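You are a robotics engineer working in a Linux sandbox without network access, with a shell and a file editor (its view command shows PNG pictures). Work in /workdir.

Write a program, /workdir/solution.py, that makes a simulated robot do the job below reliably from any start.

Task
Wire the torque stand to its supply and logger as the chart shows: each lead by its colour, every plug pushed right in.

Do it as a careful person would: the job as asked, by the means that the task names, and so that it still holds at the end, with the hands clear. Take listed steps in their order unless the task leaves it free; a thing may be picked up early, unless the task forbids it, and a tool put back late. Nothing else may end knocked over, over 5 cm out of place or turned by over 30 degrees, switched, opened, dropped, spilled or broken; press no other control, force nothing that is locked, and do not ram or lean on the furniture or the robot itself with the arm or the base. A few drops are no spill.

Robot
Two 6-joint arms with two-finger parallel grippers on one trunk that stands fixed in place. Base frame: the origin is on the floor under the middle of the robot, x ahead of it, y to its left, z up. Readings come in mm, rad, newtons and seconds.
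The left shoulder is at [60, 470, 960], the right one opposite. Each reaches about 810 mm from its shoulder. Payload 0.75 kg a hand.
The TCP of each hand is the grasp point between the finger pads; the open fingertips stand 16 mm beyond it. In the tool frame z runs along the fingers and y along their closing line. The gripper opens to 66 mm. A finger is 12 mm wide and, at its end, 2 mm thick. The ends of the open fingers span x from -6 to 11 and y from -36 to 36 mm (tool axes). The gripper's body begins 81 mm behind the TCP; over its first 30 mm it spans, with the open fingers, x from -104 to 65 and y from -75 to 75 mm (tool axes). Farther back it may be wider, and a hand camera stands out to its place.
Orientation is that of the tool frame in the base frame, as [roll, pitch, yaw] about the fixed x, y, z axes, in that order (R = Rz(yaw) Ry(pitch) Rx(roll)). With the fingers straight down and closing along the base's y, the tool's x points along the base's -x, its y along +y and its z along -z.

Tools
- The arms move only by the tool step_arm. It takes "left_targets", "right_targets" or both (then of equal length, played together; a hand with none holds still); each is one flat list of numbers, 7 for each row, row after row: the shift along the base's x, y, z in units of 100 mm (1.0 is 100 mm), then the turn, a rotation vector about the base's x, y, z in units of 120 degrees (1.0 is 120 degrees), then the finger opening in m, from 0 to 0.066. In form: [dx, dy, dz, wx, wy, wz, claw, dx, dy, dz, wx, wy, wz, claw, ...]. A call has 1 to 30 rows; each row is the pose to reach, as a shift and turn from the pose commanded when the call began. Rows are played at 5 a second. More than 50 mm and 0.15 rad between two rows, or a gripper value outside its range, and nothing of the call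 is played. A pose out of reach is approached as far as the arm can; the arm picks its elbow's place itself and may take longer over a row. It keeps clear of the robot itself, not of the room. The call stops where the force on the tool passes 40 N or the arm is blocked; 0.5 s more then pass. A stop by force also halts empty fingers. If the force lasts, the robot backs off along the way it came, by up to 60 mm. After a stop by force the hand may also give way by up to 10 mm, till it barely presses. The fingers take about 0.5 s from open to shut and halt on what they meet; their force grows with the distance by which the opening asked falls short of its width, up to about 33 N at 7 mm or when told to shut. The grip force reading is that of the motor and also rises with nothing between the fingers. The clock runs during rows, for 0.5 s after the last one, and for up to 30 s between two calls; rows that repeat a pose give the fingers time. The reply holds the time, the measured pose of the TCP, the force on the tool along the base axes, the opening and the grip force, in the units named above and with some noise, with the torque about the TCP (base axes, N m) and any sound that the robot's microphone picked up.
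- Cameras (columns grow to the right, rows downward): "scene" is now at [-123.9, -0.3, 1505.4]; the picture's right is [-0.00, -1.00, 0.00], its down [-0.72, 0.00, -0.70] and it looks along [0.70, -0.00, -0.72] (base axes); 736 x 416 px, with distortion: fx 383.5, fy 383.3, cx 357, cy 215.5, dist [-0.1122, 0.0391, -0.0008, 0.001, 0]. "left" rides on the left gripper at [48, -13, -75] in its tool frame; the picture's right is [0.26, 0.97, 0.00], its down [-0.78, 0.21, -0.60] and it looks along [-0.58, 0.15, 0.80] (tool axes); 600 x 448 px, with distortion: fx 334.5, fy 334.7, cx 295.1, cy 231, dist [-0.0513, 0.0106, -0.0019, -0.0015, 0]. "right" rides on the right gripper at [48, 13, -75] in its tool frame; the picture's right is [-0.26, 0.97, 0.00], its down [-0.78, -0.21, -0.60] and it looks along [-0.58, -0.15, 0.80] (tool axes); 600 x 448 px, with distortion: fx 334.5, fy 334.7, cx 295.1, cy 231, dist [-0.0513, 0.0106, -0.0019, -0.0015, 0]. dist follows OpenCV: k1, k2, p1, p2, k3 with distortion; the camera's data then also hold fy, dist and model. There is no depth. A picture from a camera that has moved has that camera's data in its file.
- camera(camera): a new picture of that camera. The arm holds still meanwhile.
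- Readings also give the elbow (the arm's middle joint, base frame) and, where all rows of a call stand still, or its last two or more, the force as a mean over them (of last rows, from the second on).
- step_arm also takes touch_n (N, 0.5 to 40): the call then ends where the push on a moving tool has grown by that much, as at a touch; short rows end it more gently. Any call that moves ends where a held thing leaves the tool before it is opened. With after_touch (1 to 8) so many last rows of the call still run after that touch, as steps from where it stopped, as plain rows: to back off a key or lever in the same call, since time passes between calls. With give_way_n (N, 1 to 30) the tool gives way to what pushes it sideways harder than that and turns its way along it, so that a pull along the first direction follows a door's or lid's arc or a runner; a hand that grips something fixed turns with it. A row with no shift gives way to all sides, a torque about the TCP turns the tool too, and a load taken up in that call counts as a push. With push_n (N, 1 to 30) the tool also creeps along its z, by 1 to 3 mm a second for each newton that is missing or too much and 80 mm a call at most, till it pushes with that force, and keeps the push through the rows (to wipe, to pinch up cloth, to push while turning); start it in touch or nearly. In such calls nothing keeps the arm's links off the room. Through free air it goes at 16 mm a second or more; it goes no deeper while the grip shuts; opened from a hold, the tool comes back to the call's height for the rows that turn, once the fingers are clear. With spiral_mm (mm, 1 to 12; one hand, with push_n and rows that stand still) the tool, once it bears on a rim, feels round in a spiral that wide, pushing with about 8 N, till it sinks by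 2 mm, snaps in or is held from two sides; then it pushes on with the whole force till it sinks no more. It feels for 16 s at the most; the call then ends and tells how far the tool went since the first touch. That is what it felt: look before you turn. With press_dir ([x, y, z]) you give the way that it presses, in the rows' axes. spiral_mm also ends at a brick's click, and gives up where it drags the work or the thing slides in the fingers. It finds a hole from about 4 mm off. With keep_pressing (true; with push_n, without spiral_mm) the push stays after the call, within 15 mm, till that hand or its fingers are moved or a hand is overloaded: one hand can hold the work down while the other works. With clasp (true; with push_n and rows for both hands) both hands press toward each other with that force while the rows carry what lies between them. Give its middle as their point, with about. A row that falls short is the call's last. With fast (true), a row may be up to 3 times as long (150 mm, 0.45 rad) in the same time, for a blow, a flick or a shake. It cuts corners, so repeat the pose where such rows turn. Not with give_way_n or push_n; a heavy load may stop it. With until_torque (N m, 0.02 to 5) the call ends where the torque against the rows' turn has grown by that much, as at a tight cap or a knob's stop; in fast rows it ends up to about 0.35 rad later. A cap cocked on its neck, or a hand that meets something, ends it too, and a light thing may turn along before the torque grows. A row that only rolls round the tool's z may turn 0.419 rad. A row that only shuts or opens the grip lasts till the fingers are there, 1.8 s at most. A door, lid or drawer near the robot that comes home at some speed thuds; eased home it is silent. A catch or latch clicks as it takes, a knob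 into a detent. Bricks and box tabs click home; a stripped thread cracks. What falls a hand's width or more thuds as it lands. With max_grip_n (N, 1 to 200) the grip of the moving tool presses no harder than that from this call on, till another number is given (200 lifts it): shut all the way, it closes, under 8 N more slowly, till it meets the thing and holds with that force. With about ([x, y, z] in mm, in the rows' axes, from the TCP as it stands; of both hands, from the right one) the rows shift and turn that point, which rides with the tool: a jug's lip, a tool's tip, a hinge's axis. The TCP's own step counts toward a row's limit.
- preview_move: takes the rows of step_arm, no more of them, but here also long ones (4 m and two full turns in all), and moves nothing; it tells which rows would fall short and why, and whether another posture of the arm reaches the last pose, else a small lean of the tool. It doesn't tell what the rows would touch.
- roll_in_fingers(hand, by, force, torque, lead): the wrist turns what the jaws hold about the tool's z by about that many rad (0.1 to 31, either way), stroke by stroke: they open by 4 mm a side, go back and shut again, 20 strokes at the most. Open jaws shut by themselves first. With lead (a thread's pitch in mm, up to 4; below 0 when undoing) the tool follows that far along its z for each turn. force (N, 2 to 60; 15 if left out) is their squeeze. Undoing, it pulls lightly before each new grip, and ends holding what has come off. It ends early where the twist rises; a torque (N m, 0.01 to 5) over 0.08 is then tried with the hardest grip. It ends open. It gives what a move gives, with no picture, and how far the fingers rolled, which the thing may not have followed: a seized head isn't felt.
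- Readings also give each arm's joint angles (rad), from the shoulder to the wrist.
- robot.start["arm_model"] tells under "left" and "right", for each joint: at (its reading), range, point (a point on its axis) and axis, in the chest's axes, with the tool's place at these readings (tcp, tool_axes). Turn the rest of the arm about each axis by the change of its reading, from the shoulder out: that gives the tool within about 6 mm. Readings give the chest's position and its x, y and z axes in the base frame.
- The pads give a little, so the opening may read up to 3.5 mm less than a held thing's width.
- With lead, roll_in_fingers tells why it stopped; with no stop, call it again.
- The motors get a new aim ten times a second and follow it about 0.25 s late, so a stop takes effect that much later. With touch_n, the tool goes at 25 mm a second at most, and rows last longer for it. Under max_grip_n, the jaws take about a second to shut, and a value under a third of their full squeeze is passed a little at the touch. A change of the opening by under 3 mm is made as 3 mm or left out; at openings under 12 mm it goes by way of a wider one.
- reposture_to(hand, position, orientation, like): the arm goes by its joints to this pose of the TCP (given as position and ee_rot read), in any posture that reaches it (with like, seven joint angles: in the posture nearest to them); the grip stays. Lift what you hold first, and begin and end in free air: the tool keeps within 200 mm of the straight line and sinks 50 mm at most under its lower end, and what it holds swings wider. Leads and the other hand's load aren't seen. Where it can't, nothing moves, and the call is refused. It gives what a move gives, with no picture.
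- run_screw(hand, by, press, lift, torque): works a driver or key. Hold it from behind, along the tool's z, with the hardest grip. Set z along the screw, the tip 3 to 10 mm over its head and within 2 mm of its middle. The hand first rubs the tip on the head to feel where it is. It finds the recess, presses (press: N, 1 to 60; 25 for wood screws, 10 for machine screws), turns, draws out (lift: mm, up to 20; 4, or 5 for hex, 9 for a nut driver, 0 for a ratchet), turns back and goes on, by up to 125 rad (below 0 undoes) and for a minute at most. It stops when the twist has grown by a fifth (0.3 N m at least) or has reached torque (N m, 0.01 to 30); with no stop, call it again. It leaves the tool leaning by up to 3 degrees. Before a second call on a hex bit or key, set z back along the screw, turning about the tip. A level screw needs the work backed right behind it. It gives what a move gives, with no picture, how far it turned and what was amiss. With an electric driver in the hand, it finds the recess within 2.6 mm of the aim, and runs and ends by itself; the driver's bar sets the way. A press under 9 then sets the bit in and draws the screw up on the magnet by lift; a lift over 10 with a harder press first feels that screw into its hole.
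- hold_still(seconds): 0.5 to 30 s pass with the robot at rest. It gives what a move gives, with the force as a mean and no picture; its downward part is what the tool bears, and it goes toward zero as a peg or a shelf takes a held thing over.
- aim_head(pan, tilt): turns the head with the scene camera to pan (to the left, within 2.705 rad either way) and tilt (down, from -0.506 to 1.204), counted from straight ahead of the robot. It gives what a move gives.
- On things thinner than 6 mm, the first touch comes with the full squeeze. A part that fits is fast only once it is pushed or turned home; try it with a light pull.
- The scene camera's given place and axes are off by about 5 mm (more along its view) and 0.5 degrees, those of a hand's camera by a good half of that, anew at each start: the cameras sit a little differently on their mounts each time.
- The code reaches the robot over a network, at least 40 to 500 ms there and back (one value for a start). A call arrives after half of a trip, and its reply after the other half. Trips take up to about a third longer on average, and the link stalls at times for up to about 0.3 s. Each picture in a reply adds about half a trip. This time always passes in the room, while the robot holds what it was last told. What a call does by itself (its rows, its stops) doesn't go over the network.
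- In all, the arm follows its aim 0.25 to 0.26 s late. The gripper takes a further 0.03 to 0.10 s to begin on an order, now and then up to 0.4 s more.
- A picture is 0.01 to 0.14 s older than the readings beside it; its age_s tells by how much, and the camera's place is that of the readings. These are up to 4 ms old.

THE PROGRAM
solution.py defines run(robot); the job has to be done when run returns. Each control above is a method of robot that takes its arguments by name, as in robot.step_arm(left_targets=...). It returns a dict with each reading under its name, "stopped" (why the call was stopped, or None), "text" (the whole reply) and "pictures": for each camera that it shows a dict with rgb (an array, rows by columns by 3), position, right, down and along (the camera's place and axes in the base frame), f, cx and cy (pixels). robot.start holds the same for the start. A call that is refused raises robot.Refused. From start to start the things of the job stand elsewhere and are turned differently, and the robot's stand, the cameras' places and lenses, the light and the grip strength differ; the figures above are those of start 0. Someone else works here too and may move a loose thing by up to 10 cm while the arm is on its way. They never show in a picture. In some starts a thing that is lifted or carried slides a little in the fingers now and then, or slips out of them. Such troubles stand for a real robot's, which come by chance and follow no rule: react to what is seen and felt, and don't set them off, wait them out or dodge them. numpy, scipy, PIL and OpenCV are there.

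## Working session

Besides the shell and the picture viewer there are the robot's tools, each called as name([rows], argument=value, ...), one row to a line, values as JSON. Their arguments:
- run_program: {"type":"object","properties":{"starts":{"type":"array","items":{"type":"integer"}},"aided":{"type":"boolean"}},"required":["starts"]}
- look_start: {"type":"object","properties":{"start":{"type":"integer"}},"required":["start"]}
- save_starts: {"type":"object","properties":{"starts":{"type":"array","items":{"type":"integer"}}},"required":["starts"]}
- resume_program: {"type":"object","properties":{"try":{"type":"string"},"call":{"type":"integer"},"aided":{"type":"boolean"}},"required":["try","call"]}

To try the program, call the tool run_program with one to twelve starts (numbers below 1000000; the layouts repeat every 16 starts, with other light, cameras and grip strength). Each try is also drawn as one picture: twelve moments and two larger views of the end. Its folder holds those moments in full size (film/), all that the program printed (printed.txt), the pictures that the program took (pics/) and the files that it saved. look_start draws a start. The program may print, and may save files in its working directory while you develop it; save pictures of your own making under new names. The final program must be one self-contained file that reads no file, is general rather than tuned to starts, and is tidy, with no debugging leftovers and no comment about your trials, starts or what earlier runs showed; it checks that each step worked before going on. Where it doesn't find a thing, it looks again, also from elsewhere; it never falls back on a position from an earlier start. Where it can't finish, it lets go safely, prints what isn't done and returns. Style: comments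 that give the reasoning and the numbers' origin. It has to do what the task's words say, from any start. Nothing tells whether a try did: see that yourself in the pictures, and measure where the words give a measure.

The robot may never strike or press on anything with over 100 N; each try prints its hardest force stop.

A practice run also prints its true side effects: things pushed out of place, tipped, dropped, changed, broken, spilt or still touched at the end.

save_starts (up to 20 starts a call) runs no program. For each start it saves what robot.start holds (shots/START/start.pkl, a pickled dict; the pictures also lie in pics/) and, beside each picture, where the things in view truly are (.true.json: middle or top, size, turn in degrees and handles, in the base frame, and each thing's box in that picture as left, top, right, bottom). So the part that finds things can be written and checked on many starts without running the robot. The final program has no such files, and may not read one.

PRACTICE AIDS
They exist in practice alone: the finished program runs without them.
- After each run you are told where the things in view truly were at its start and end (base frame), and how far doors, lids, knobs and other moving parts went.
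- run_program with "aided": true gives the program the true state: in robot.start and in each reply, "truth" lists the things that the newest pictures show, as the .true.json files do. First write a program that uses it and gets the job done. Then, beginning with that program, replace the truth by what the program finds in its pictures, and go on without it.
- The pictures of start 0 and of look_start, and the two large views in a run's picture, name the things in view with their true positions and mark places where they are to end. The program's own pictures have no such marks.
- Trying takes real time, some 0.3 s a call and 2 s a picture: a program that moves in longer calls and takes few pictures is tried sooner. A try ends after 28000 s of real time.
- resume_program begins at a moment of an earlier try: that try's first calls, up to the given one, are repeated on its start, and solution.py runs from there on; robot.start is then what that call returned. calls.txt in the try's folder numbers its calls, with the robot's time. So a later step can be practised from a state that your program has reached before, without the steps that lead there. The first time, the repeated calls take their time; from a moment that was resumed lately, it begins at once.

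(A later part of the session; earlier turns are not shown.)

```bash
cd /workdir; cat src/90_job*; cat src/80_plan*
```

```text
# ---------------------------------------------------------------- the job

CORD_REACH = {colour: 520.0 if colour == "black" else 380.0 for colour in CHART}     # the cords' lengths less 60 mm
HEAD_POSES = ((0.0, 0.85), (0.25, 1.0), (-0.25, 1.0), (0.0, 0.7))                     # pan and tilt
MOST_STEPS = 50             # five for each plug


class LoosePlug:
    """A plug that the head sees, with what the hands have learnt of it while it lay there."""

    def __init__(self, colour, seen):
        self.colour, self.seen, self.pose = colour, seen, seen
        self.doubt = 0.0            # that it is a plug at all
        self.setbacks = 0


class Job:
    def __init__(self, robot):
        self.robot = robot
        self.arms = [Arm(robot, hand) for hand in ("left", "right")]
        self.room = None
        self.head_error = Pose()
        self.known = []                             # every LoosePlug so far
        self.setbacks = dict.fromkeys(CHART, 0.0)
        self.pinched = []                           # where cords were drawn at

    def head_view(self, pan, tilt):
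        self.robot.aim_head(pan=pan, tilt=tilt)
        view = View(self.robot.camera(camera="scene")["pictures"]["scene"])
        view.pose = view.pose @ self.head_error
        return view

    def prepare(self):
        """Find the boxes, and calibrate the arms and then the head on them."""
        for arm in self.arms:
            arm.move([arm.parking], learn=0.0)
            arm.settle_command()
        for pan, tilt in HEAD_POSES:
            view = self.head_view(pan, tilt)
            row = find_row(view)
            if row is not None:
                break
        else:
            raise Trouble("the boxes were not found")
        calibration = Calibration(self.arms, row)
        self.room = calibration.room
        for arm in self.arms:
            good = calibrate(arm, calibration)
            park(arm, self.room)
            note(arm.hand, 'views', good, max(m.std() for m in calibration.misfits(calibration.values)))  #DEV
            if good < 5:
                raise Trouble(f"the {arm.hand} camera did not make out the panels")
        self.head_error = view.pose.inverse() @ self.room.row @ row.inverse() @ view.pose

    # ---- what there is to do

    def open_sockets(self, colour):
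        return [name for name in CHART[colour] if name not in self.room.filled]

    def anchors(self, colour):
        """Where the cord leaves those of a lead's plugs that are in."""
        return [self.room.socket(name)(-PLUG_LENGTH * X) for name in CHART[colour] if name in self.room.filled]

    def loose_plugs(self, view, colour):
        """As many plugs of a colour as are still out, the likeliest of those that the head sees."""
        found = []
        for seen in plugs_from_head(view, colour, self.room):
            same = [plug for plug in self.known if plug.colour == colour and abs(wrap(plug.seen.yaw - seen.pose.yaw)) < 0.3
                    and norm(body_middle(plug.seen) - body_middle(seen.pose)) < 7]
            if not same:
                self.known.append(LoosePlug(colour, seen.pose))
            plug = (same or self.known)[-1]
            found.append((seen.score - plug.doubt, plug))
        found.sort(key=lambda pair: -pair[0])
        return [plug for trust, plug in found[:len(self.open_sockets(colour))] if trust > 0.5]

    def tasks(self, colour, plugs):
        """Which plug goes to which socket. Seen from behind, the left plug takes the left socket, or the cord would loop."""
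        sockets = sorted(self.open_sockets(colour), key=lambda name: self.room.socket(name).p[1])
        if len(plugs) < 2:
            return list(product(plugs, sockets))
        left = plugs[0].pose.R[:, 1] + plugs[1].pose.R[:, 1]
        return list(zip(sorted(plugs, key=lambda plug: plug.pose.p @ left), sockets))

    def plugging_grasps(self, arm, colour, name):
        fitting = {grasp.tilt: roll_to_plug(arm, grasp.load, colour, name, self.room) is not None
                   for grasp in PLUGGING_GRASPS if not grasp.roll and not grasp.skew}
        return [grasp for grasp in PLUGGING_GRASPS if fitting[grasp.tilt]]

    def way(self, plug, name):
        """The cost and the arm of the best way to get on with a plug, or None. If need be, it is only shifted at first."""
        for shifting in (False, True):
            ways = []
            for arm in self.arms:
                grasps = SHIFTING_GRASPS if shifting else self.plugging_grasps(arm, plug.colour, name)
                grasp = best_grasp(arm, plug.pose, grasps, self.room)
                if grasp:
                    ways.append((shifting + grasp.cost + norm(self.room.socket(name).p - arm.chain.points[1]) / 1000, arm))
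            if ways:
                return min(ways, key=lambda way: way[0])
        return None

    def harm(self, plug, name, loose):
        """How much the cord from this socket would lie over the plugs that are still out."""
        local = self.room.row.inverse()
        own, other = (local(self.room.socket(which).p)[1] for which in sorted(CHART[plug.colour], key=lambda which: which != name))
        # It leaves the plug straight and then bends toward its other end. Near the panel it is in the air, which is worst.
        cord = np.array([(-20 - 13 * i, own + np.sign(other - own) * 0.4 * i * i) for i in range(12)])
        middles = [local(body_middle(other.pose))[:2] for plugs in loose.values() for other in plugs if other is not plug]
        return sum(((1 - ramp(np.linalg.norm(cord - middle, axis=1), 20, 55)) * np.linspace(1.5, 0.5, 12)).max()
                   for middle in middles)

    def options(self, view):
        """All that could be done next, each as its cost, its lead and a function that does it."""
        loose = {colour: self.loose_plugs(view, colour) for colour in CHART if self.open_sockets(colour)}
        for colour, plugs in loose.items():
            for plug, name in self.tasks(colour, plugs):
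                way = self.way(plug, name)
                where = self.room.row.inverse()(body_middle(plug.pose))
                note(' ', colour, where[:2], '%.0f' % np.degrees(plug.pose.yaw), name, way and '%.2f %s' % (way[0], way[1].hand), self.harm(plug, name, loose), plug.setbacks)  #DEV
                if way:
                    # A plug near the bench's edge could be swept off, and a lead once begun is best finished.
                    haste = ramp(-where[0], BENCH_FRONT - 70, BENCH_FRONT - 20) + 0.5 * len(self.anchors(colour))
                    cost = self.harm(plug, name, loose) + 0.3 * way[0] - haste + 2 * plug.setbacks
                    yield cost, colour, partial(self.handle, way[1], plug, name, view)
                if not way or plug.setbacks > 1:
                    yield 4.5, colour, partial(self.fetch, colour, view, plug, plugs)
            if len(plugs) < len(self.open_sockets(colour)):
                yield 5.0, colour, partial(self.fetch, colour, view, None, plugs)

    # ---- doing it

    def resting_place(self, arm, colour, name, view):
        """The grip's pose for laying the held plug on bare mat, where it can be taken for its socket."""
        room, here = self.room, arm.grip() @ arm.load
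        takers = [(other, self.plugging_grasps(other, colour, name)[:3]) for other in self.arms]
        spots = [room.row @ flat_pose(x, y, BODY_WIDTH / 2, yaw) @ Pose((GRIP_AT, 0, 0))
                 for x in (-75, -100, -125) for y in range(-350, 351, 25) for yaw in np.arange(-5, 7) * np.pi / 6]
        around = np.c_[grid(np.arange(-36, 10, 4), np.arange(-20, 21, 4)), np.full(132, -4)]
        busy = clutter(view, np.array([spot(around) for spot in spots]))
        # The cord is stiff: drawn along it follows, but pushed back it shoves its loop about.
        costs = [15 * share + norm(spot.p - here.p) / 400 + abs(wrap(spot.yaw - here.yaw)) / 4
                 + max(0, (here.p - spot.p) @ here.R[:, 0]) / 100 + norm(spot.p - room.socket(name).p) / 600
                 for spot, share in zip(spots, busy)]
        for i in np.argsort(costs):
            if all(norm(spots[i].p - anchor) < CORD_REACH[colour] for anchor in self.anchors(colour)):
                grip = spots[i].shifted(Z) @ arm.load.inverse()
                # The cord may turn the plug a little once it is let go.
                if can_take(arm, grip, room) and any(
                        all(best_grasp(other, spots[i] @ flat_pose(0, 0, 0, more), grasps, room) for more in (-0.2, 0.2))
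                        for other, grasps in takers):
                    note('rest at', room.row.inverse()(spots[i].p), np.degrees(spots[i].yaw), busy[i])  #DEV
                    return grip
        raise Trouble(f"no place to lay the {colour} plug")

    def handle(self, arm, plug, name, bench_view):
        """Take a plug to its socket, or else to a place from where that can be done."""
        colour, room = plug.colour, self.room
        note('==', colour, arm.hand, name, room.row.inverse()(body_middle(plug.pose)), np.degrees(plug.pose.yaw))  #DEV
        plug.setbacks += 1
        view, grasp = inspect(arm, plug, self.plugging_grasps(arm, colour, name) + SHIFTING_GRASPS, room)
        # A loose lead that lies on this plug would be carried off with it, so that one gets its turn first.
        if plug.setbacks == 1 and any(self.open_sockets(other) for other in covering(view, colour, plug.pose, 55)):
            raise Trouble(f"another lead lies on the {colour} plug")
        pick(arm, colour, plug.pose, grasp, view, room)
        checkpoint(self, 'held')  #DEV
        roll = roll_to_plug(arm, arm.load, colour, name, room)
        if roll is not None:
            try:
                Insertion(arm, colour, name, roll, room).run()
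                room.filled[name] = colour
                let_go(arm)
                return self.check(arm, name)
            except Trouble as trouble:
                if not holds(arm):
                    raise
                print(f"{trouble}; laying it down again")
        self.setbacks[colour] += 0.1
        put_down(arm, self.resting_place(arm, colour, name, bench_view), room)

    def check(self, arm, name):
        """See from above that a plug is right in, and push it again if it isn't. One that is gone counts as loose."""
        colour, room, grasp = self.room.filled[name], self.room, PLUGGING_GRASPS[0]
        for _ in range(3):
            view = arm.look()
            if is_empty(view, name, room):
                del room.filled[name]
                raise Trouble(f"the {colour} plug has come out of {name}")
            gap = seat_gap(view, colour, name, room)
            if not gap:
                return
            roll = roll_to_plug(arm, grasp.load, colour, name, room) or 0.0
            plug = pin_at(room.socket(name), PINS[colour][0] - gap, colour, roll)
            arm.slide(plug @ grasp.load.inverse() @ Pose((0, 0, -20)))
            arm.feel(plug @ grasp.load.inverse())
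            shut_on(arm, colour, plug, grasp)
            insertion = Insertion(arm, colour, name, roll, room)
            insertion.push_home(insertion.tip[1:])
            let_go(arm)
        raise Trouble(f"the {colour} plug doesn't go right into {name}")

    def review(self, name):
        """Go and check a plug once more, as work on its neighbours may have pulled at it."""
        colour, load = self.room.filled[name], PLUGGING_GRASPS[0].load
        for arm in sorted(self.arms, key=lambda arm: norm(self.room.socket(name).p - arm.chain.points[1])):
            roll = roll_to_plug(arm, load, colour, name, self.room)
            if roll is not None:
                self.park(other for other in self.arms if other is not arm)
                grip = pin_at(self.room.socket(name), PINS[colour][0], colour, roll) @ load.inverse()
                travel(arm, arm.joints_for(grip @ Pose((0, 0, -40))), self.room, 3)
                return self.check(arm, name)

    def fetch(self, colour, view, plug, seen):
        """Draw a plug that is hidden or hemmed in out into the open by its cord."""
        room = self.room
        self.setbacks[colour] += 0.3
        if plug:
            plug.doubt += 0.15      # a true plug will be somewhere else afterward
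        places, steps = cord_from_head(view, colour, room.row)
        if len(places) < 10:
            raise Trouble(f"the {colour} lead is not to be seen")
        ends = self.anchors(colour) + [other.pose.p for other in seen if other is not plug]
        from_other = along_cord(places, steps, ends[0] if ends else places[steps.getnnz(1).argmax()])
        from_lost = along_cord(places, steps, plug.pose.p if plug else places[from_other.argmax()])
        tried = sum(60.0 * (np.linalg.norm(places - place, axis=1) < 25) for place in self.pinched)
        headings = np.array([turn(Z * yaw)[:, 0] for yaw in np.arange(12) * np.pi / 6])
        for i in np.argsort(from_lost + tried)[::6]:
            here, near = places[i], np.linalg.norm(places - places[i], axis=1) < 14
            if from_lost[i] < (PLUG_LENGTH + 8 if plug else 10) or any(norm(here - end) < 80 for end in self.anchors(colour)):
                continue
            direction = (from_lost[near] - from_lost[near].mean()) @ (places[near] - here)
            spot = cord_spot(here, -direction, room.bench)
            # Away from the lost end and toward the middle of the free strip, but no farther than a plugged end allows.
            goals = here + 85 * headings
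            merit = -headings @ spot.R[:, 0] - ramp(np.abs(room.row.inverse()(goals)[:, 0] + 130), 30, 80) * 2
            merit -= sum(2 * (np.linalg.norm(goals - end, axis=1) > max(from_other[i], norm(here - end)))
                         for end in self.anchors(colour))
            for k in np.argsort(-merit)[:np.sum(merit > 0.2)]:
                for arm in sorted(self.arms, key=lambda arm: norm(here - arm.chain.points[1])):
                    grasp = next((grasp for grasp in CORD_GRASPS if all(
                        can_take(arm, grasp.on(spot).shifted(part * (goals[k] - here)), room) for part in (0, 0.5, 1))), None)
                    if grasp:
                        note('== fetch', colour, arm.hand, room.row.inverse()(here), from_lost[i], room.row.inverse()(goals[k]))  #DEV
                        self.pinched.append(here)
                        return draw_cord(arm, colour, spot, grasp, goals[k] - here, room)
        raise Trouble(f"no hold on the {colour} cord")

    def park(self, arms):
        """Empty the hands and take them out of the way. What is still held is first lowered to the bench."""
        for arm in arms:
            for _ in range(3):
                try:
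                    if arm.load is not None and holds(arm):
                        above = (arm.grip() @ arm.load)(-GRIP_AT * X)[2] - self.room.bench - BODY_WIDTH / 2
                        arm.feel(arm.grip().shifted(-Z * above))
                    if arm.claw < WIDE:
                        let_go(arm)
                    if np.abs(arm.q - arm.parking).max() > 0.1:
                        park(arm, self.room)
                    break
                except Trouble as trouble:
                    print(f"{trouble}; trying again")
                    arm.load = None

    def attempt(self, step):
        try:
            step()
        except Trouble as trouble:
            print(f"{trouble}; looking again")
            return False
        return True

    def work(self):
        failures = 0
        for _ in range(MOST_STEPS):
            checkpoint(self, 'loop')  #DEV
            if len(self.room.filled) < len(SOCKETS):
                options = self.options(self.head_view(*HEAD_POSES[failures % len(HEAD_POSES)]))
                _, colour, step = min(options, key=lambda option: option[0] + self.setbacks[option[1]])
                if not self.attempt(step):
                    self.setbacks[colour] += 0.4
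                    failures += 1
            elif all([self.attempt(partial(self.review, name)) for name in SOCKETS]):
                break
            self.park(self.arms)
        self.park(self.arms)


def run(robot):
    job = Job(robot)
    try:
        job.prepare()
        job.work()
    except (Trouble, robot.Refused) as trouble:
        print(trouble)
    missing = [name for name in SOCKETS if job.room is None or name not in job.room.filled]
    print("not wired: " + ", ".join(missing) if missing else "all five leads are wired")


# ---------------------------------------------------------------- choosing grasps

GRIP_AT = 13.0              # the fingers take the body this far behind its front face
WIDE = 0.027                # an opening that lets the camera see the plug, and clears a neighbour 38 mm away
NARROW = 0.021              # 4 mm to spare on each side, and no room for a cord
HOVER = 65.0                # the first look at a plug is from this far back along the fingers
STAND_OFF = 45.0            # with its pin this far from the panel, a held plug shows against the mat


class Grasp(namedtuple("Grasp", "tilt roll skew backward")):
    """How the hand leans and turns as it takes a lying plug. Unless backward, the pin points away from the camera."""

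    def on(self, plug, opening=BODY_WIDTH):
        """The grip's pose, with the lowest corner of the fingertips 0.5 mm over the bench."""
        tilt, roll = self.tilt, self.roll
        corner = 5 * abs(np.sin(tilt)) * np.cos(roll) + (opening / 2 + 1.6) * abs(np.sin(roll))
        depth = (BODY_WIDTH / 2 - 0.5 - corner) / (np.cos(tilt) * np.cos(roll))
        axes = turn(Z * (self.skew + np.pi * self.backward)) @ hand_axes(tilt, roll)
        return plug @ Pose((-GRIP_AT, 0, 0), axes) @ Pose((0, 0, depth))

    @property
    def load(self):
        """The plug's pose in the grip frame. The shutting fingers turn and roll it until it lies flat between them."""
        return self._replace(roll=0.0, skew=0.0).on(Pose()).inverse()

    @property
    def cost(self):
        return 4 * self.roll ** 2 + abs(self.roll) + 1.5 * abs(self.skew) + abs(self.tilt - 0.38) + 0.2 * self.backward


def grasps_of(*choices):
    return sorted((Grasp(*choice) for choice in product(*choices)), key=lambda grasp: grasp.cost)


# To plug in, the hand has to lean back from the panel by 0.28 at least. To shift a plug, any lean will do.
ROLLS, SKEWS = (0.0, 0.15, -0.15, 0.3, -0.3), (0.0, 0.2, -0.2, 0.4, -0.4)
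PLUGGING_GRASPS = grasps_of((0.3, 0.38, 0.48), ROLLS, SKEWS, [False])
SHIFTING_GRASPS = grasps_of((0.38, 0.15, -0.1, 0.58), ROLLS + (0.45, -0.45), (0.0, 0.4, -0.4), (False, True))
CORD_GRASPS = [grasp for grasp in SHIFTING_GRASPS if abs(grasp.roll) < 0.2 and not grasp.skew]


def ease(arm, grips, room, opening, but=None):
    """How far the arm stays from its joints' limits through these poses; None where it can't take them."""
    points, q, least = hand_points(opening), None, np.inf
    if any(room.clearance(grip(points), but) < 3 for grip in grips):
        return None
    for grip in grips:
        q = arm.joints_for(grip, q)
        if q is None:
            return None
        least = min(least, arm.chain.room(q))
    return least


def can_take(arm, grip, room):
    grips = [grip @ Pose((0, 0, -back)) for back in (0, HOVER / 2, HOVER)]
    return (ease(arm, grips, room, WIDE * 1000) or 0) > 0.04


def best_grasp(arm, plug, grasps, room):
    return next((grasp for grasp in grasps if can_take(arm, grasp.on(plug), room)), None)


def pin_at(socket, depth, colour, roll):
    """The pose of a plug whose pin is this deep in a socket."""
    return socket @ Pose((depth - PINS[colour][0], 0, 0), turn(X * roll))


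def roll_to_plug(arm, load, colour, name, room):
    """The turn about the pin with which the arm most easily puts a held plug into a socket, or None."""
    scores = {}
    for roll in (0.0, 0.2, -0.2, 0.4, -0.4):
        grips = [pin_at(room.socket(name), depth, colour, roll) @ load.inverse()
                 for depth in (PINS[colour][0], -STAND_OFF / 2, -STAND_OFF)]
        spare = ease(arm, grips, room, BODY_WIDTH, but=name)
        if spare is not None and spare > 0.04:
            scores[roll] = min(spare, 0.25) - 0.2 * abs(roll)
    return max(scores, key=scores.get, default=None)


def clutter(view, points, hidden=()):
    """The share of some places (the last but one axis) that don't look like bare mat; `hidden` pieces are passed over."""
    busy = np.float32(1 - greenness(cv2.GaussianBlur(view.rgb, (0, 0), 0.8)))
    for piece in hidden:
        hull = np.int32(cv2.convexHull(np.float32(view.project(piece))))
        cv2.fillConvexPoly(busy, hull, 0.0)
        cv2.polylines(busy, [hull], True, 0.0, 7)
    return np.nan_to_num(view.sample(view.project(points), busy), nan=0.3).mean(-1)
```

```bash
cd /workdir; cat src/40_boxes* src/45_clear* src/50_calib*
```

```text
# ---------------------------------------------------------------- finding the boxes


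def panel_points(right_up):
    right_up = np.asarray(right_up, float).reshape(-1, 2)
    return np.c_[np.zeros(len(right_up)), -right_up[:, 0], right_up[:, 1] + SOCKET_HEIGHT]


def box_pattern(box):
    """Points in a box's frame that look light (1) or dark (0) from the head: the panel and what borders it."""
    edge, top = box.half_width, box.height

    def patch(value, xs, ys, zs):
        grid = np.stack(np.meshgrid(xs, ys, zs), -1).reshape(-1, 3)
        return np.c_[grid, np.full(len(grid), value)]

    across = np.linspace(12 - edge, edge - 12, 9)
    parts = [patch(1, [0], across, [14, 25, 51]), patch(1, [0], [12 - edge, edge - 12], [20, 32, 42]),
             patch(0, [-3, -12], across, [0]), patch(0, [0], [-edge - 7, edge + 7], [10, 20, 30])]
    if box.name != "STAND":
        parts += [patch(0, [0], [22, 40, 58, 76], [93]), patch(1, [0], across[:4], [77])]
    parts.append(patch(box.name == "SUPPLY", [10, 25], across, [top]))
    return np.vstack(parts)


def grid(xs, ys):
    return np.stack(np.meshgrid(xs, ys), -1).reshape(-1, 2)


def find_row(view):
    """The pose of the row of boxes (that of the stand) from the head's picture, to about a centimetre, or None."""
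    light = cv2.GaussianBlur(np.sqrt(view.rgb.min(2)), (0, 0), 0.8)
    patterns = [box_pattern(box) + [0, box.place, 0, 0] for box in BOXES]

    def match(pattern, places, yaw):
        points = np.c_[places, np.full(len(places), BENCH_HEIGHT)][:, None] + pattern[:, :3] @ turn(Z * yaw).T
        seen = np.nan_to_num(view.sample(view.project(points), light))
        seen -= seen.mean(1, keepdims=True)
        wanted = pattern[:, 3] - pattern[:, 3].mean()
        return seen @ wanted / (norm(wanted) * np.sqrt((seen ** 2).sum(1) + len(wanted)))

    # First coarsely over all that the arms could reach, then finely round the best place.
    place, yaw = np.array([520.0, 0.0]), 0.0
    for places, yaws in ((grid(np.arange(-180, 181, 8), np.arange(-240, 241, 12)), np.arange(-0.4, 0.41, 0.025)),
                         (grid(np.arange(-12, 13, 1), np.arange(-16, 17, 1)), np.arange(-0.03, 0.031, 0.005))):
        score = np.array([np.mean([match(pattern, place + places, yaw + more) for pattern in patterns], 0)
                          for more in yaws])
        a, b = np.unravel_index(score.argmax(), score.shape)
        place, yaw = place + places[b], yaw + yaws[a]
    return flat_pose(*place, BENCH_HEIGHT, yaw) if score.max() > 0.6 else None


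def dark_marks(view):
    """The centroids of small dark marks on a light, colourless ground: letters and sockets."""
    grey = view.rgb.mean(2)
    disk = cv2.getStructuringElement(cv2.MORPH_ELLIPSE, (25, 25))
    ground = cv2.blur(cv2.morphologyEx(cv2.GaussianBlur(grey, (0, 0), 1), cv2.MORPH_CLOSE, disk), (5, 5))
    ink = np.clip((0.85 - grey / (ground + 1)) / 0.5, 0, 1)
    dark = grey < 0.6 * cv2.dilate(ground, np.ones((5, 5)))
    _, labels, stats, _ = cv2.connectedComponentsWithStats(dark.astype(np.uint8))
    marks = []
    for label, (x, y, w, h, area) in enumerate(stats):
        if not 8 <= area <= 1500 or max(w, h) > 70 or min(x, y, grey.shape[1] - x - w, grey.shape[0] - y - h) < 4:
            continue
        window = np.s_[y - 4:y + h + 4, x - 4:x + w + 4]
        own = (labels[window] == label).astype(np.uint8)
        near, wide = (cv2.dilate(own, np.ones((size, size))) > 0 for size in (3, 7))
        ring = view.rgb[window][wide & ~near & (labels[window] == 0)]
        if len(ring) < 5:
            continue
        around = np.median(ring, 0)
        if around.min() < 40 or around.min() < 0.7 * around.max():
            continue
        weight = ink[window] * near + 1e-9
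        rows, columns = np.mgrid[window]
        marks.append((np.average(columns, weights=weight), np.average(rows, weights=weight)))
    return np.array(marks).reshape(-1, 2)


def match_panel(view, marks, box, pose, reach):
    """Which of a panel's marks lie where in the picture, if the panel is within `reach` of `pose`; or None."""
    if len(marks) < 8:
        return None
    local = pose.inverse()
    eye, rays = local(view.pose.p), view.rays(marks) @ local.R.T
    flat = (eye - rays * (eye[0] / np.maximum(rays[:, :1], 1e-3)))[:, 1:] * [-1, 1] - [0, SOCKET_HEIGHT]
    tree = cKDTree(flat)
    # Every pairing of a seen mark with a known one votes for a shift, at several turns, sizes and shears.
    middle, best = box.marks.mean(0), (0,)
    for angle in np.arange(-0.1, 0.11, 0.02):
        for size in np.arange(0.88, 1.13, 0.02):
            for shear in (-0.07, 0.0, 0.07):
                known = middle + (box.marks - middle) @ (size * np.array([[1, angle], [shear - angle, 1]]))
                shifts = (flat[:, None] - known).reshape(-1, 2)
                shifts = shifts[np.abs(shifts).max(1) < reach]
                if len(shifts) > 6:
                    votes = np.maximum(0, 1 - ((shifts[:, None] - shifts) ** 2).sum(2) / 6).sum(1)
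                    if votes.max() > best[0]:
                        best = (votes.max(), known + shifts[votes.argmax()])
    if best[0] < 5.5:
        return None
    distance, index = tree.query(best[1])
    good, points, six = distance < 2, pose(panel_points(box.marks)), np.zeros(6)
    for gate in (3.0, 1.5, 0.7):
        six = robust_fit(lambda six: np.r_[
            (view.project(points[good], view.pose @ nudge(six)) - marks[index[good]]).ravel(),
            six / [50, 50, 50, 0.25, 0.25, 0.25]], six, gate / 2)
        distance, index = cKDTree(marks).query(view.project(points, view.pose @ nudge(six)))
        good = distance < gate
        if good.sum() < 8:
            return None
    return panel_points(box.marks)[good], marks[index[good]]


# ---------------------------------------------------------------- keeping clear


def hand_points(opening):
    """Points on the hand's outside, in the grip frame, for a finger opening in mm.

    The figures are those of the robot's description, and for the fingers those of side views from the other hand.
    """
    half = opening / 2
    slabs = [(0, -5, 5, half + 2), (-18, -12, 10, half + 10), (-36, -18, 13, half + 18),           # fingers
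             (-70, -29, 22, half + 27),
             (-97, -26, 20, 75), (-127, -26, 20, 75),                                              # rail
             (-82, 28, 52, 36), (-112, 35, 68, 36),                                                # camera
             (-112, -108, -60, 26), (-170, -108, 30, 35)]                                          # bracket
    return np.array([(x, y, z) for z, x0, x1, wide in slabs
                     for x in (x0, (x0 + x1) / 2, x1) for y in np.linspace(-wide, wide, 5)])


def block_distance(points, low, high):
    """How far each point is outside a block; below 0 inside it."""
    out = np.maximum(np.subtract(low, points), np.subtract(points, high))
    return np.linalg.norm(np.maximum(out, 0), axis=1) + np.minimum(out.max(1), 0)


class Room:
    """Where the boxes stand and which sockets are filled: all that the hands have to keep clear of."""

    def __init__(self, boxes):
        self.boxes = boxes
        self.filled = {}            # socket: colour

    @property
    def row(self):
        return self.boxes[1]

    @property
    def bench(self):
        return self.row.p[2]

    def socket(self, name):
        box, mark = SOCKETS[name]
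        return self.boxes[box] @ Pose(panel_points(BOXES[box].marks[mark])[0])

    def clearance(self, points, but=None):
        """The least distance of some points from the robot's stand, the boxes, the chart and the plugs that are in."""
        # The robot keeps its hands off its base plate and shoulders by its readings, so these are drawn 10 mm larger.
        mirrored = np.c_[points[:, 0], np.abs(points[:, 1]), points[:, 2]]
        blocks = [(mirrored, (-500, -1, 0), (183, 900, 846)), (mirrored, (-500, 370, 0), (165, 570, 1000))]
        for box, pose in zip(BOXES, self.boxes):
            local = pose.inverse()(points)
            blocks.append((local, (0, -box.half_width, -50), (BOX_DEPTH, box.half_width, box.height)))
            if box.name == "STAND":
                blocks += [(local, (35, -115, -50), (150, 115, 150)), (local, (150, -330, -50), (400, 330, 500))]
        blocks += [(self.socket(name).inverse()(points), (-48, -7, -14), (0, 7, 7)) for name in self.filled if name != but]
        return min(block_distance(*block).min() for block in blocks)


def way_is_clear(arm, postures, room, margin, floor):
    """Whether the hand and its plug keep `margin` from everything and `floor` over the bench between the postures."""
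    points = hand_points(max(arm.width, arm.claw * 1000))
    if arm.load is not None:
        points = np.vstack([points, arm.load([(14, 0, 0), (-40, 0, 0)])])
    for a, b in zip(postures, postures[1:]):
        for part in np.linspace(0, 1, int(np.abs(b - a).max() / 0.06) + 3)[1:-1]:
            hand = arm.grip(a + part * (b - a))(points)
            if room.clearance(hand) < margin or hand[:, 2].min() < room.bench + floor:
                return False
    return True


def travel(arm, goal, room, margin=10.0, floor=60.0):
    """Go to a posture by the joints: directly if that is clear, else by places farther back and higher.

    The usual floor keeps the fingers over the cords that hang from the sockets.
    """

    def withdrawn(q, back, up):
        return arm.joints_for(arm.grip(q).shifted(up * Z - back * room.row.R[:, 0]), q) if back or up else q

    for back, up in ((0, 0), (0, 30), (25, 30), (0, 70), (45, 60), (0, 120), (30, 120), (70, 110), (0, 180), (30, 180)):
        between = [withdrawn(q, back, up) for q in (arm.q, goal)]
        if all(q is not None for q in between) and way_is_clear(arm, between, room, margin, floor):
            return arm.move(between + [goal] if back or up else [goal])
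    raise Trouble(f"no clear way for the {arm.hand} arm")


def park(arm, room):
    travel(arm, arm.parking, room)
    arm.settle_command()

# ---------------------------------------------------------------- calibration

# What the calibrated readings still miss from one posture to the next, as shifts and turns of the hand.
POSE_NOISE = np.array([0.4, 0.4, 0.4, 0.003, 0.003, 0.003])
PIXEL_NOISE = 0.2


class Calibration:
    """Finds the joints' zero errors, the cameras' mounts and the boxes' poses together, from views of the panels."""

    # How far each may be off: per arm six joints, the camera's shift and its turn, after the robot's
    # description; the row's x, y, z and yaw from the head's view; and each box's x, y and yaw in the row.
    SPREAD = np.r_[([0.04] * 6 + [5] * 3 + [0.007] * 3) * 2, [12, 12, 1.5, 0.02], [1, 1, 0.003] * 3]

    def __init__(self, arms, row):
        self.arms, self.first_row = arms, row
        self.sightings = []
        self.values = np.zeros(len(self.SPREAD))
        self.room = Room(self.unpack(self.values)[1])

    def unpack(self, values):
        values = values * self.SPREAD
        arms = {arm: (part[:6], arm.given_mount @ nudge(part[6:]))
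                for arm, part in zip(self.arms, values[:24].reshape(2, 12))}
        row = self.first_row @ flat_pose(*values[24:28])
        boxes = [row @ flat_pose(x, box.place + y, 0, yaw)
                 for box, (x, y, yaw) in zip(BOXES, values[28:].reshape(3, 3))]
        return arms, boxes

    def add(self, view, reach):
        """Take in the panels that a picture shows; tells which they are."""
        marks = dark_marks(view)
        found = {i: match for i, (box, pose) in enumerate(zip(BOXES, self.room.boxes))
                 if (match := match_panel(view, marks, box, pose, reach)) is not None}
        if found:
            # All marks of a view share the error of its pose, so that part of their misfit counts less.
            points = np.vstack([self.room.boxes[i](local) for i, (local, _) in found.items()])
            hand = view.arm.grip(view.q)
            spread = np.array([(view.project(points, hand @ nudge(six) @ hand.inverse() @ view.pose)
                                - view.project(points)).ravel() for six in np.diag(POSE_NOISE)])
            covariance = spread.T @ spread + PIXEL_NOISE ** 2 * np.eye(points.size // 3 * 2)
            self.sightings.append((view, found, np.linalg.inv(np.linalg.cholesky(covariance))))
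            self.solve()
        return list(found)

    def misfits(self, values):
        arms, boxes = self.unpack(values)
        out = []
        for view, found, whiten in self.sightings:
            zero, mount = arms[view.arm]
            pose = view.arm.chain.pose(view.q + zero) @ mount
            out.append(whiten @ np.concatenate([(view.project(boxes[i](local), pose) - pixels).ravel()
                                                for i, (local, pixels) in found.items()]))
        return out

    def solve(self):
        self.values = least_squares(lambda values: np.concatenate(self.misfits(values) + [values]),
                                    self.values, max_nfev=8).x
        arms, self.room.boxes = self.unpack(self.values)
        for arm, (zero, mount) in arms.items():
            arm.zero, arm.mount = zero, mount


def calibrate(arm, calibration):
    """Show the stand and the arm's own box to its camera from postures that differ as much as possible."""
    room = calibration.room
    # Where to aim: a box and a spot left of its middle (mirrored for the right arm), yaw, tilt and roll.
    aims = list(product(((1 - arm.side, 25), (1 - arm.side, -25), (1, 55), (1, 15)),
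                        (0.0, -0.45, -0.9, 0.45), (0.8, 0.55, 0.3), (0.0, -0.4, 0.4)))

    def postures(distance, margin):
        for (box, spot), yaw, tilt, roll in aims:
            aim = room.boxes[box] @ flat_pose(0, spot * arm.side, 40 + margin / 2, yaw * arm.side)
            grip = aim @ Pose((-distance, 0, 0), hand_axes(tilt, roll * arm.side))
            if room.clearance(grip(hand_points(66))) > margin:
                q = arm.joints_for(grip)
                if q is not None and arm.chain.room(q) > 0.1:
                    yield q

    tried, good = [], 0
    while good < 11 and len(tried) < 20:
        # Until two views have told where the panel is, the hand may be 25 mm from where it is thought.
        rough = good < 2
        choice = list(postures(125, 50) if rough else postures((60, 95)[good % 2], 20))
        if not choice:
            break
        # The three big joints turn through smaller angles than the wrist, so they count more.
        q = max(choice, key=lambda q: min((norm((q - old) * [4, 4, 4, 1, 2, 1]) for old in tried), default=0))
        tried.append(q)
        try:
            travel(arm, q, room, 30 if rough else 10, 25)
        except Trouble:
            continue
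        good += bool(calibration.add(arm.look(), 45 if rough else 20))
    return good
```

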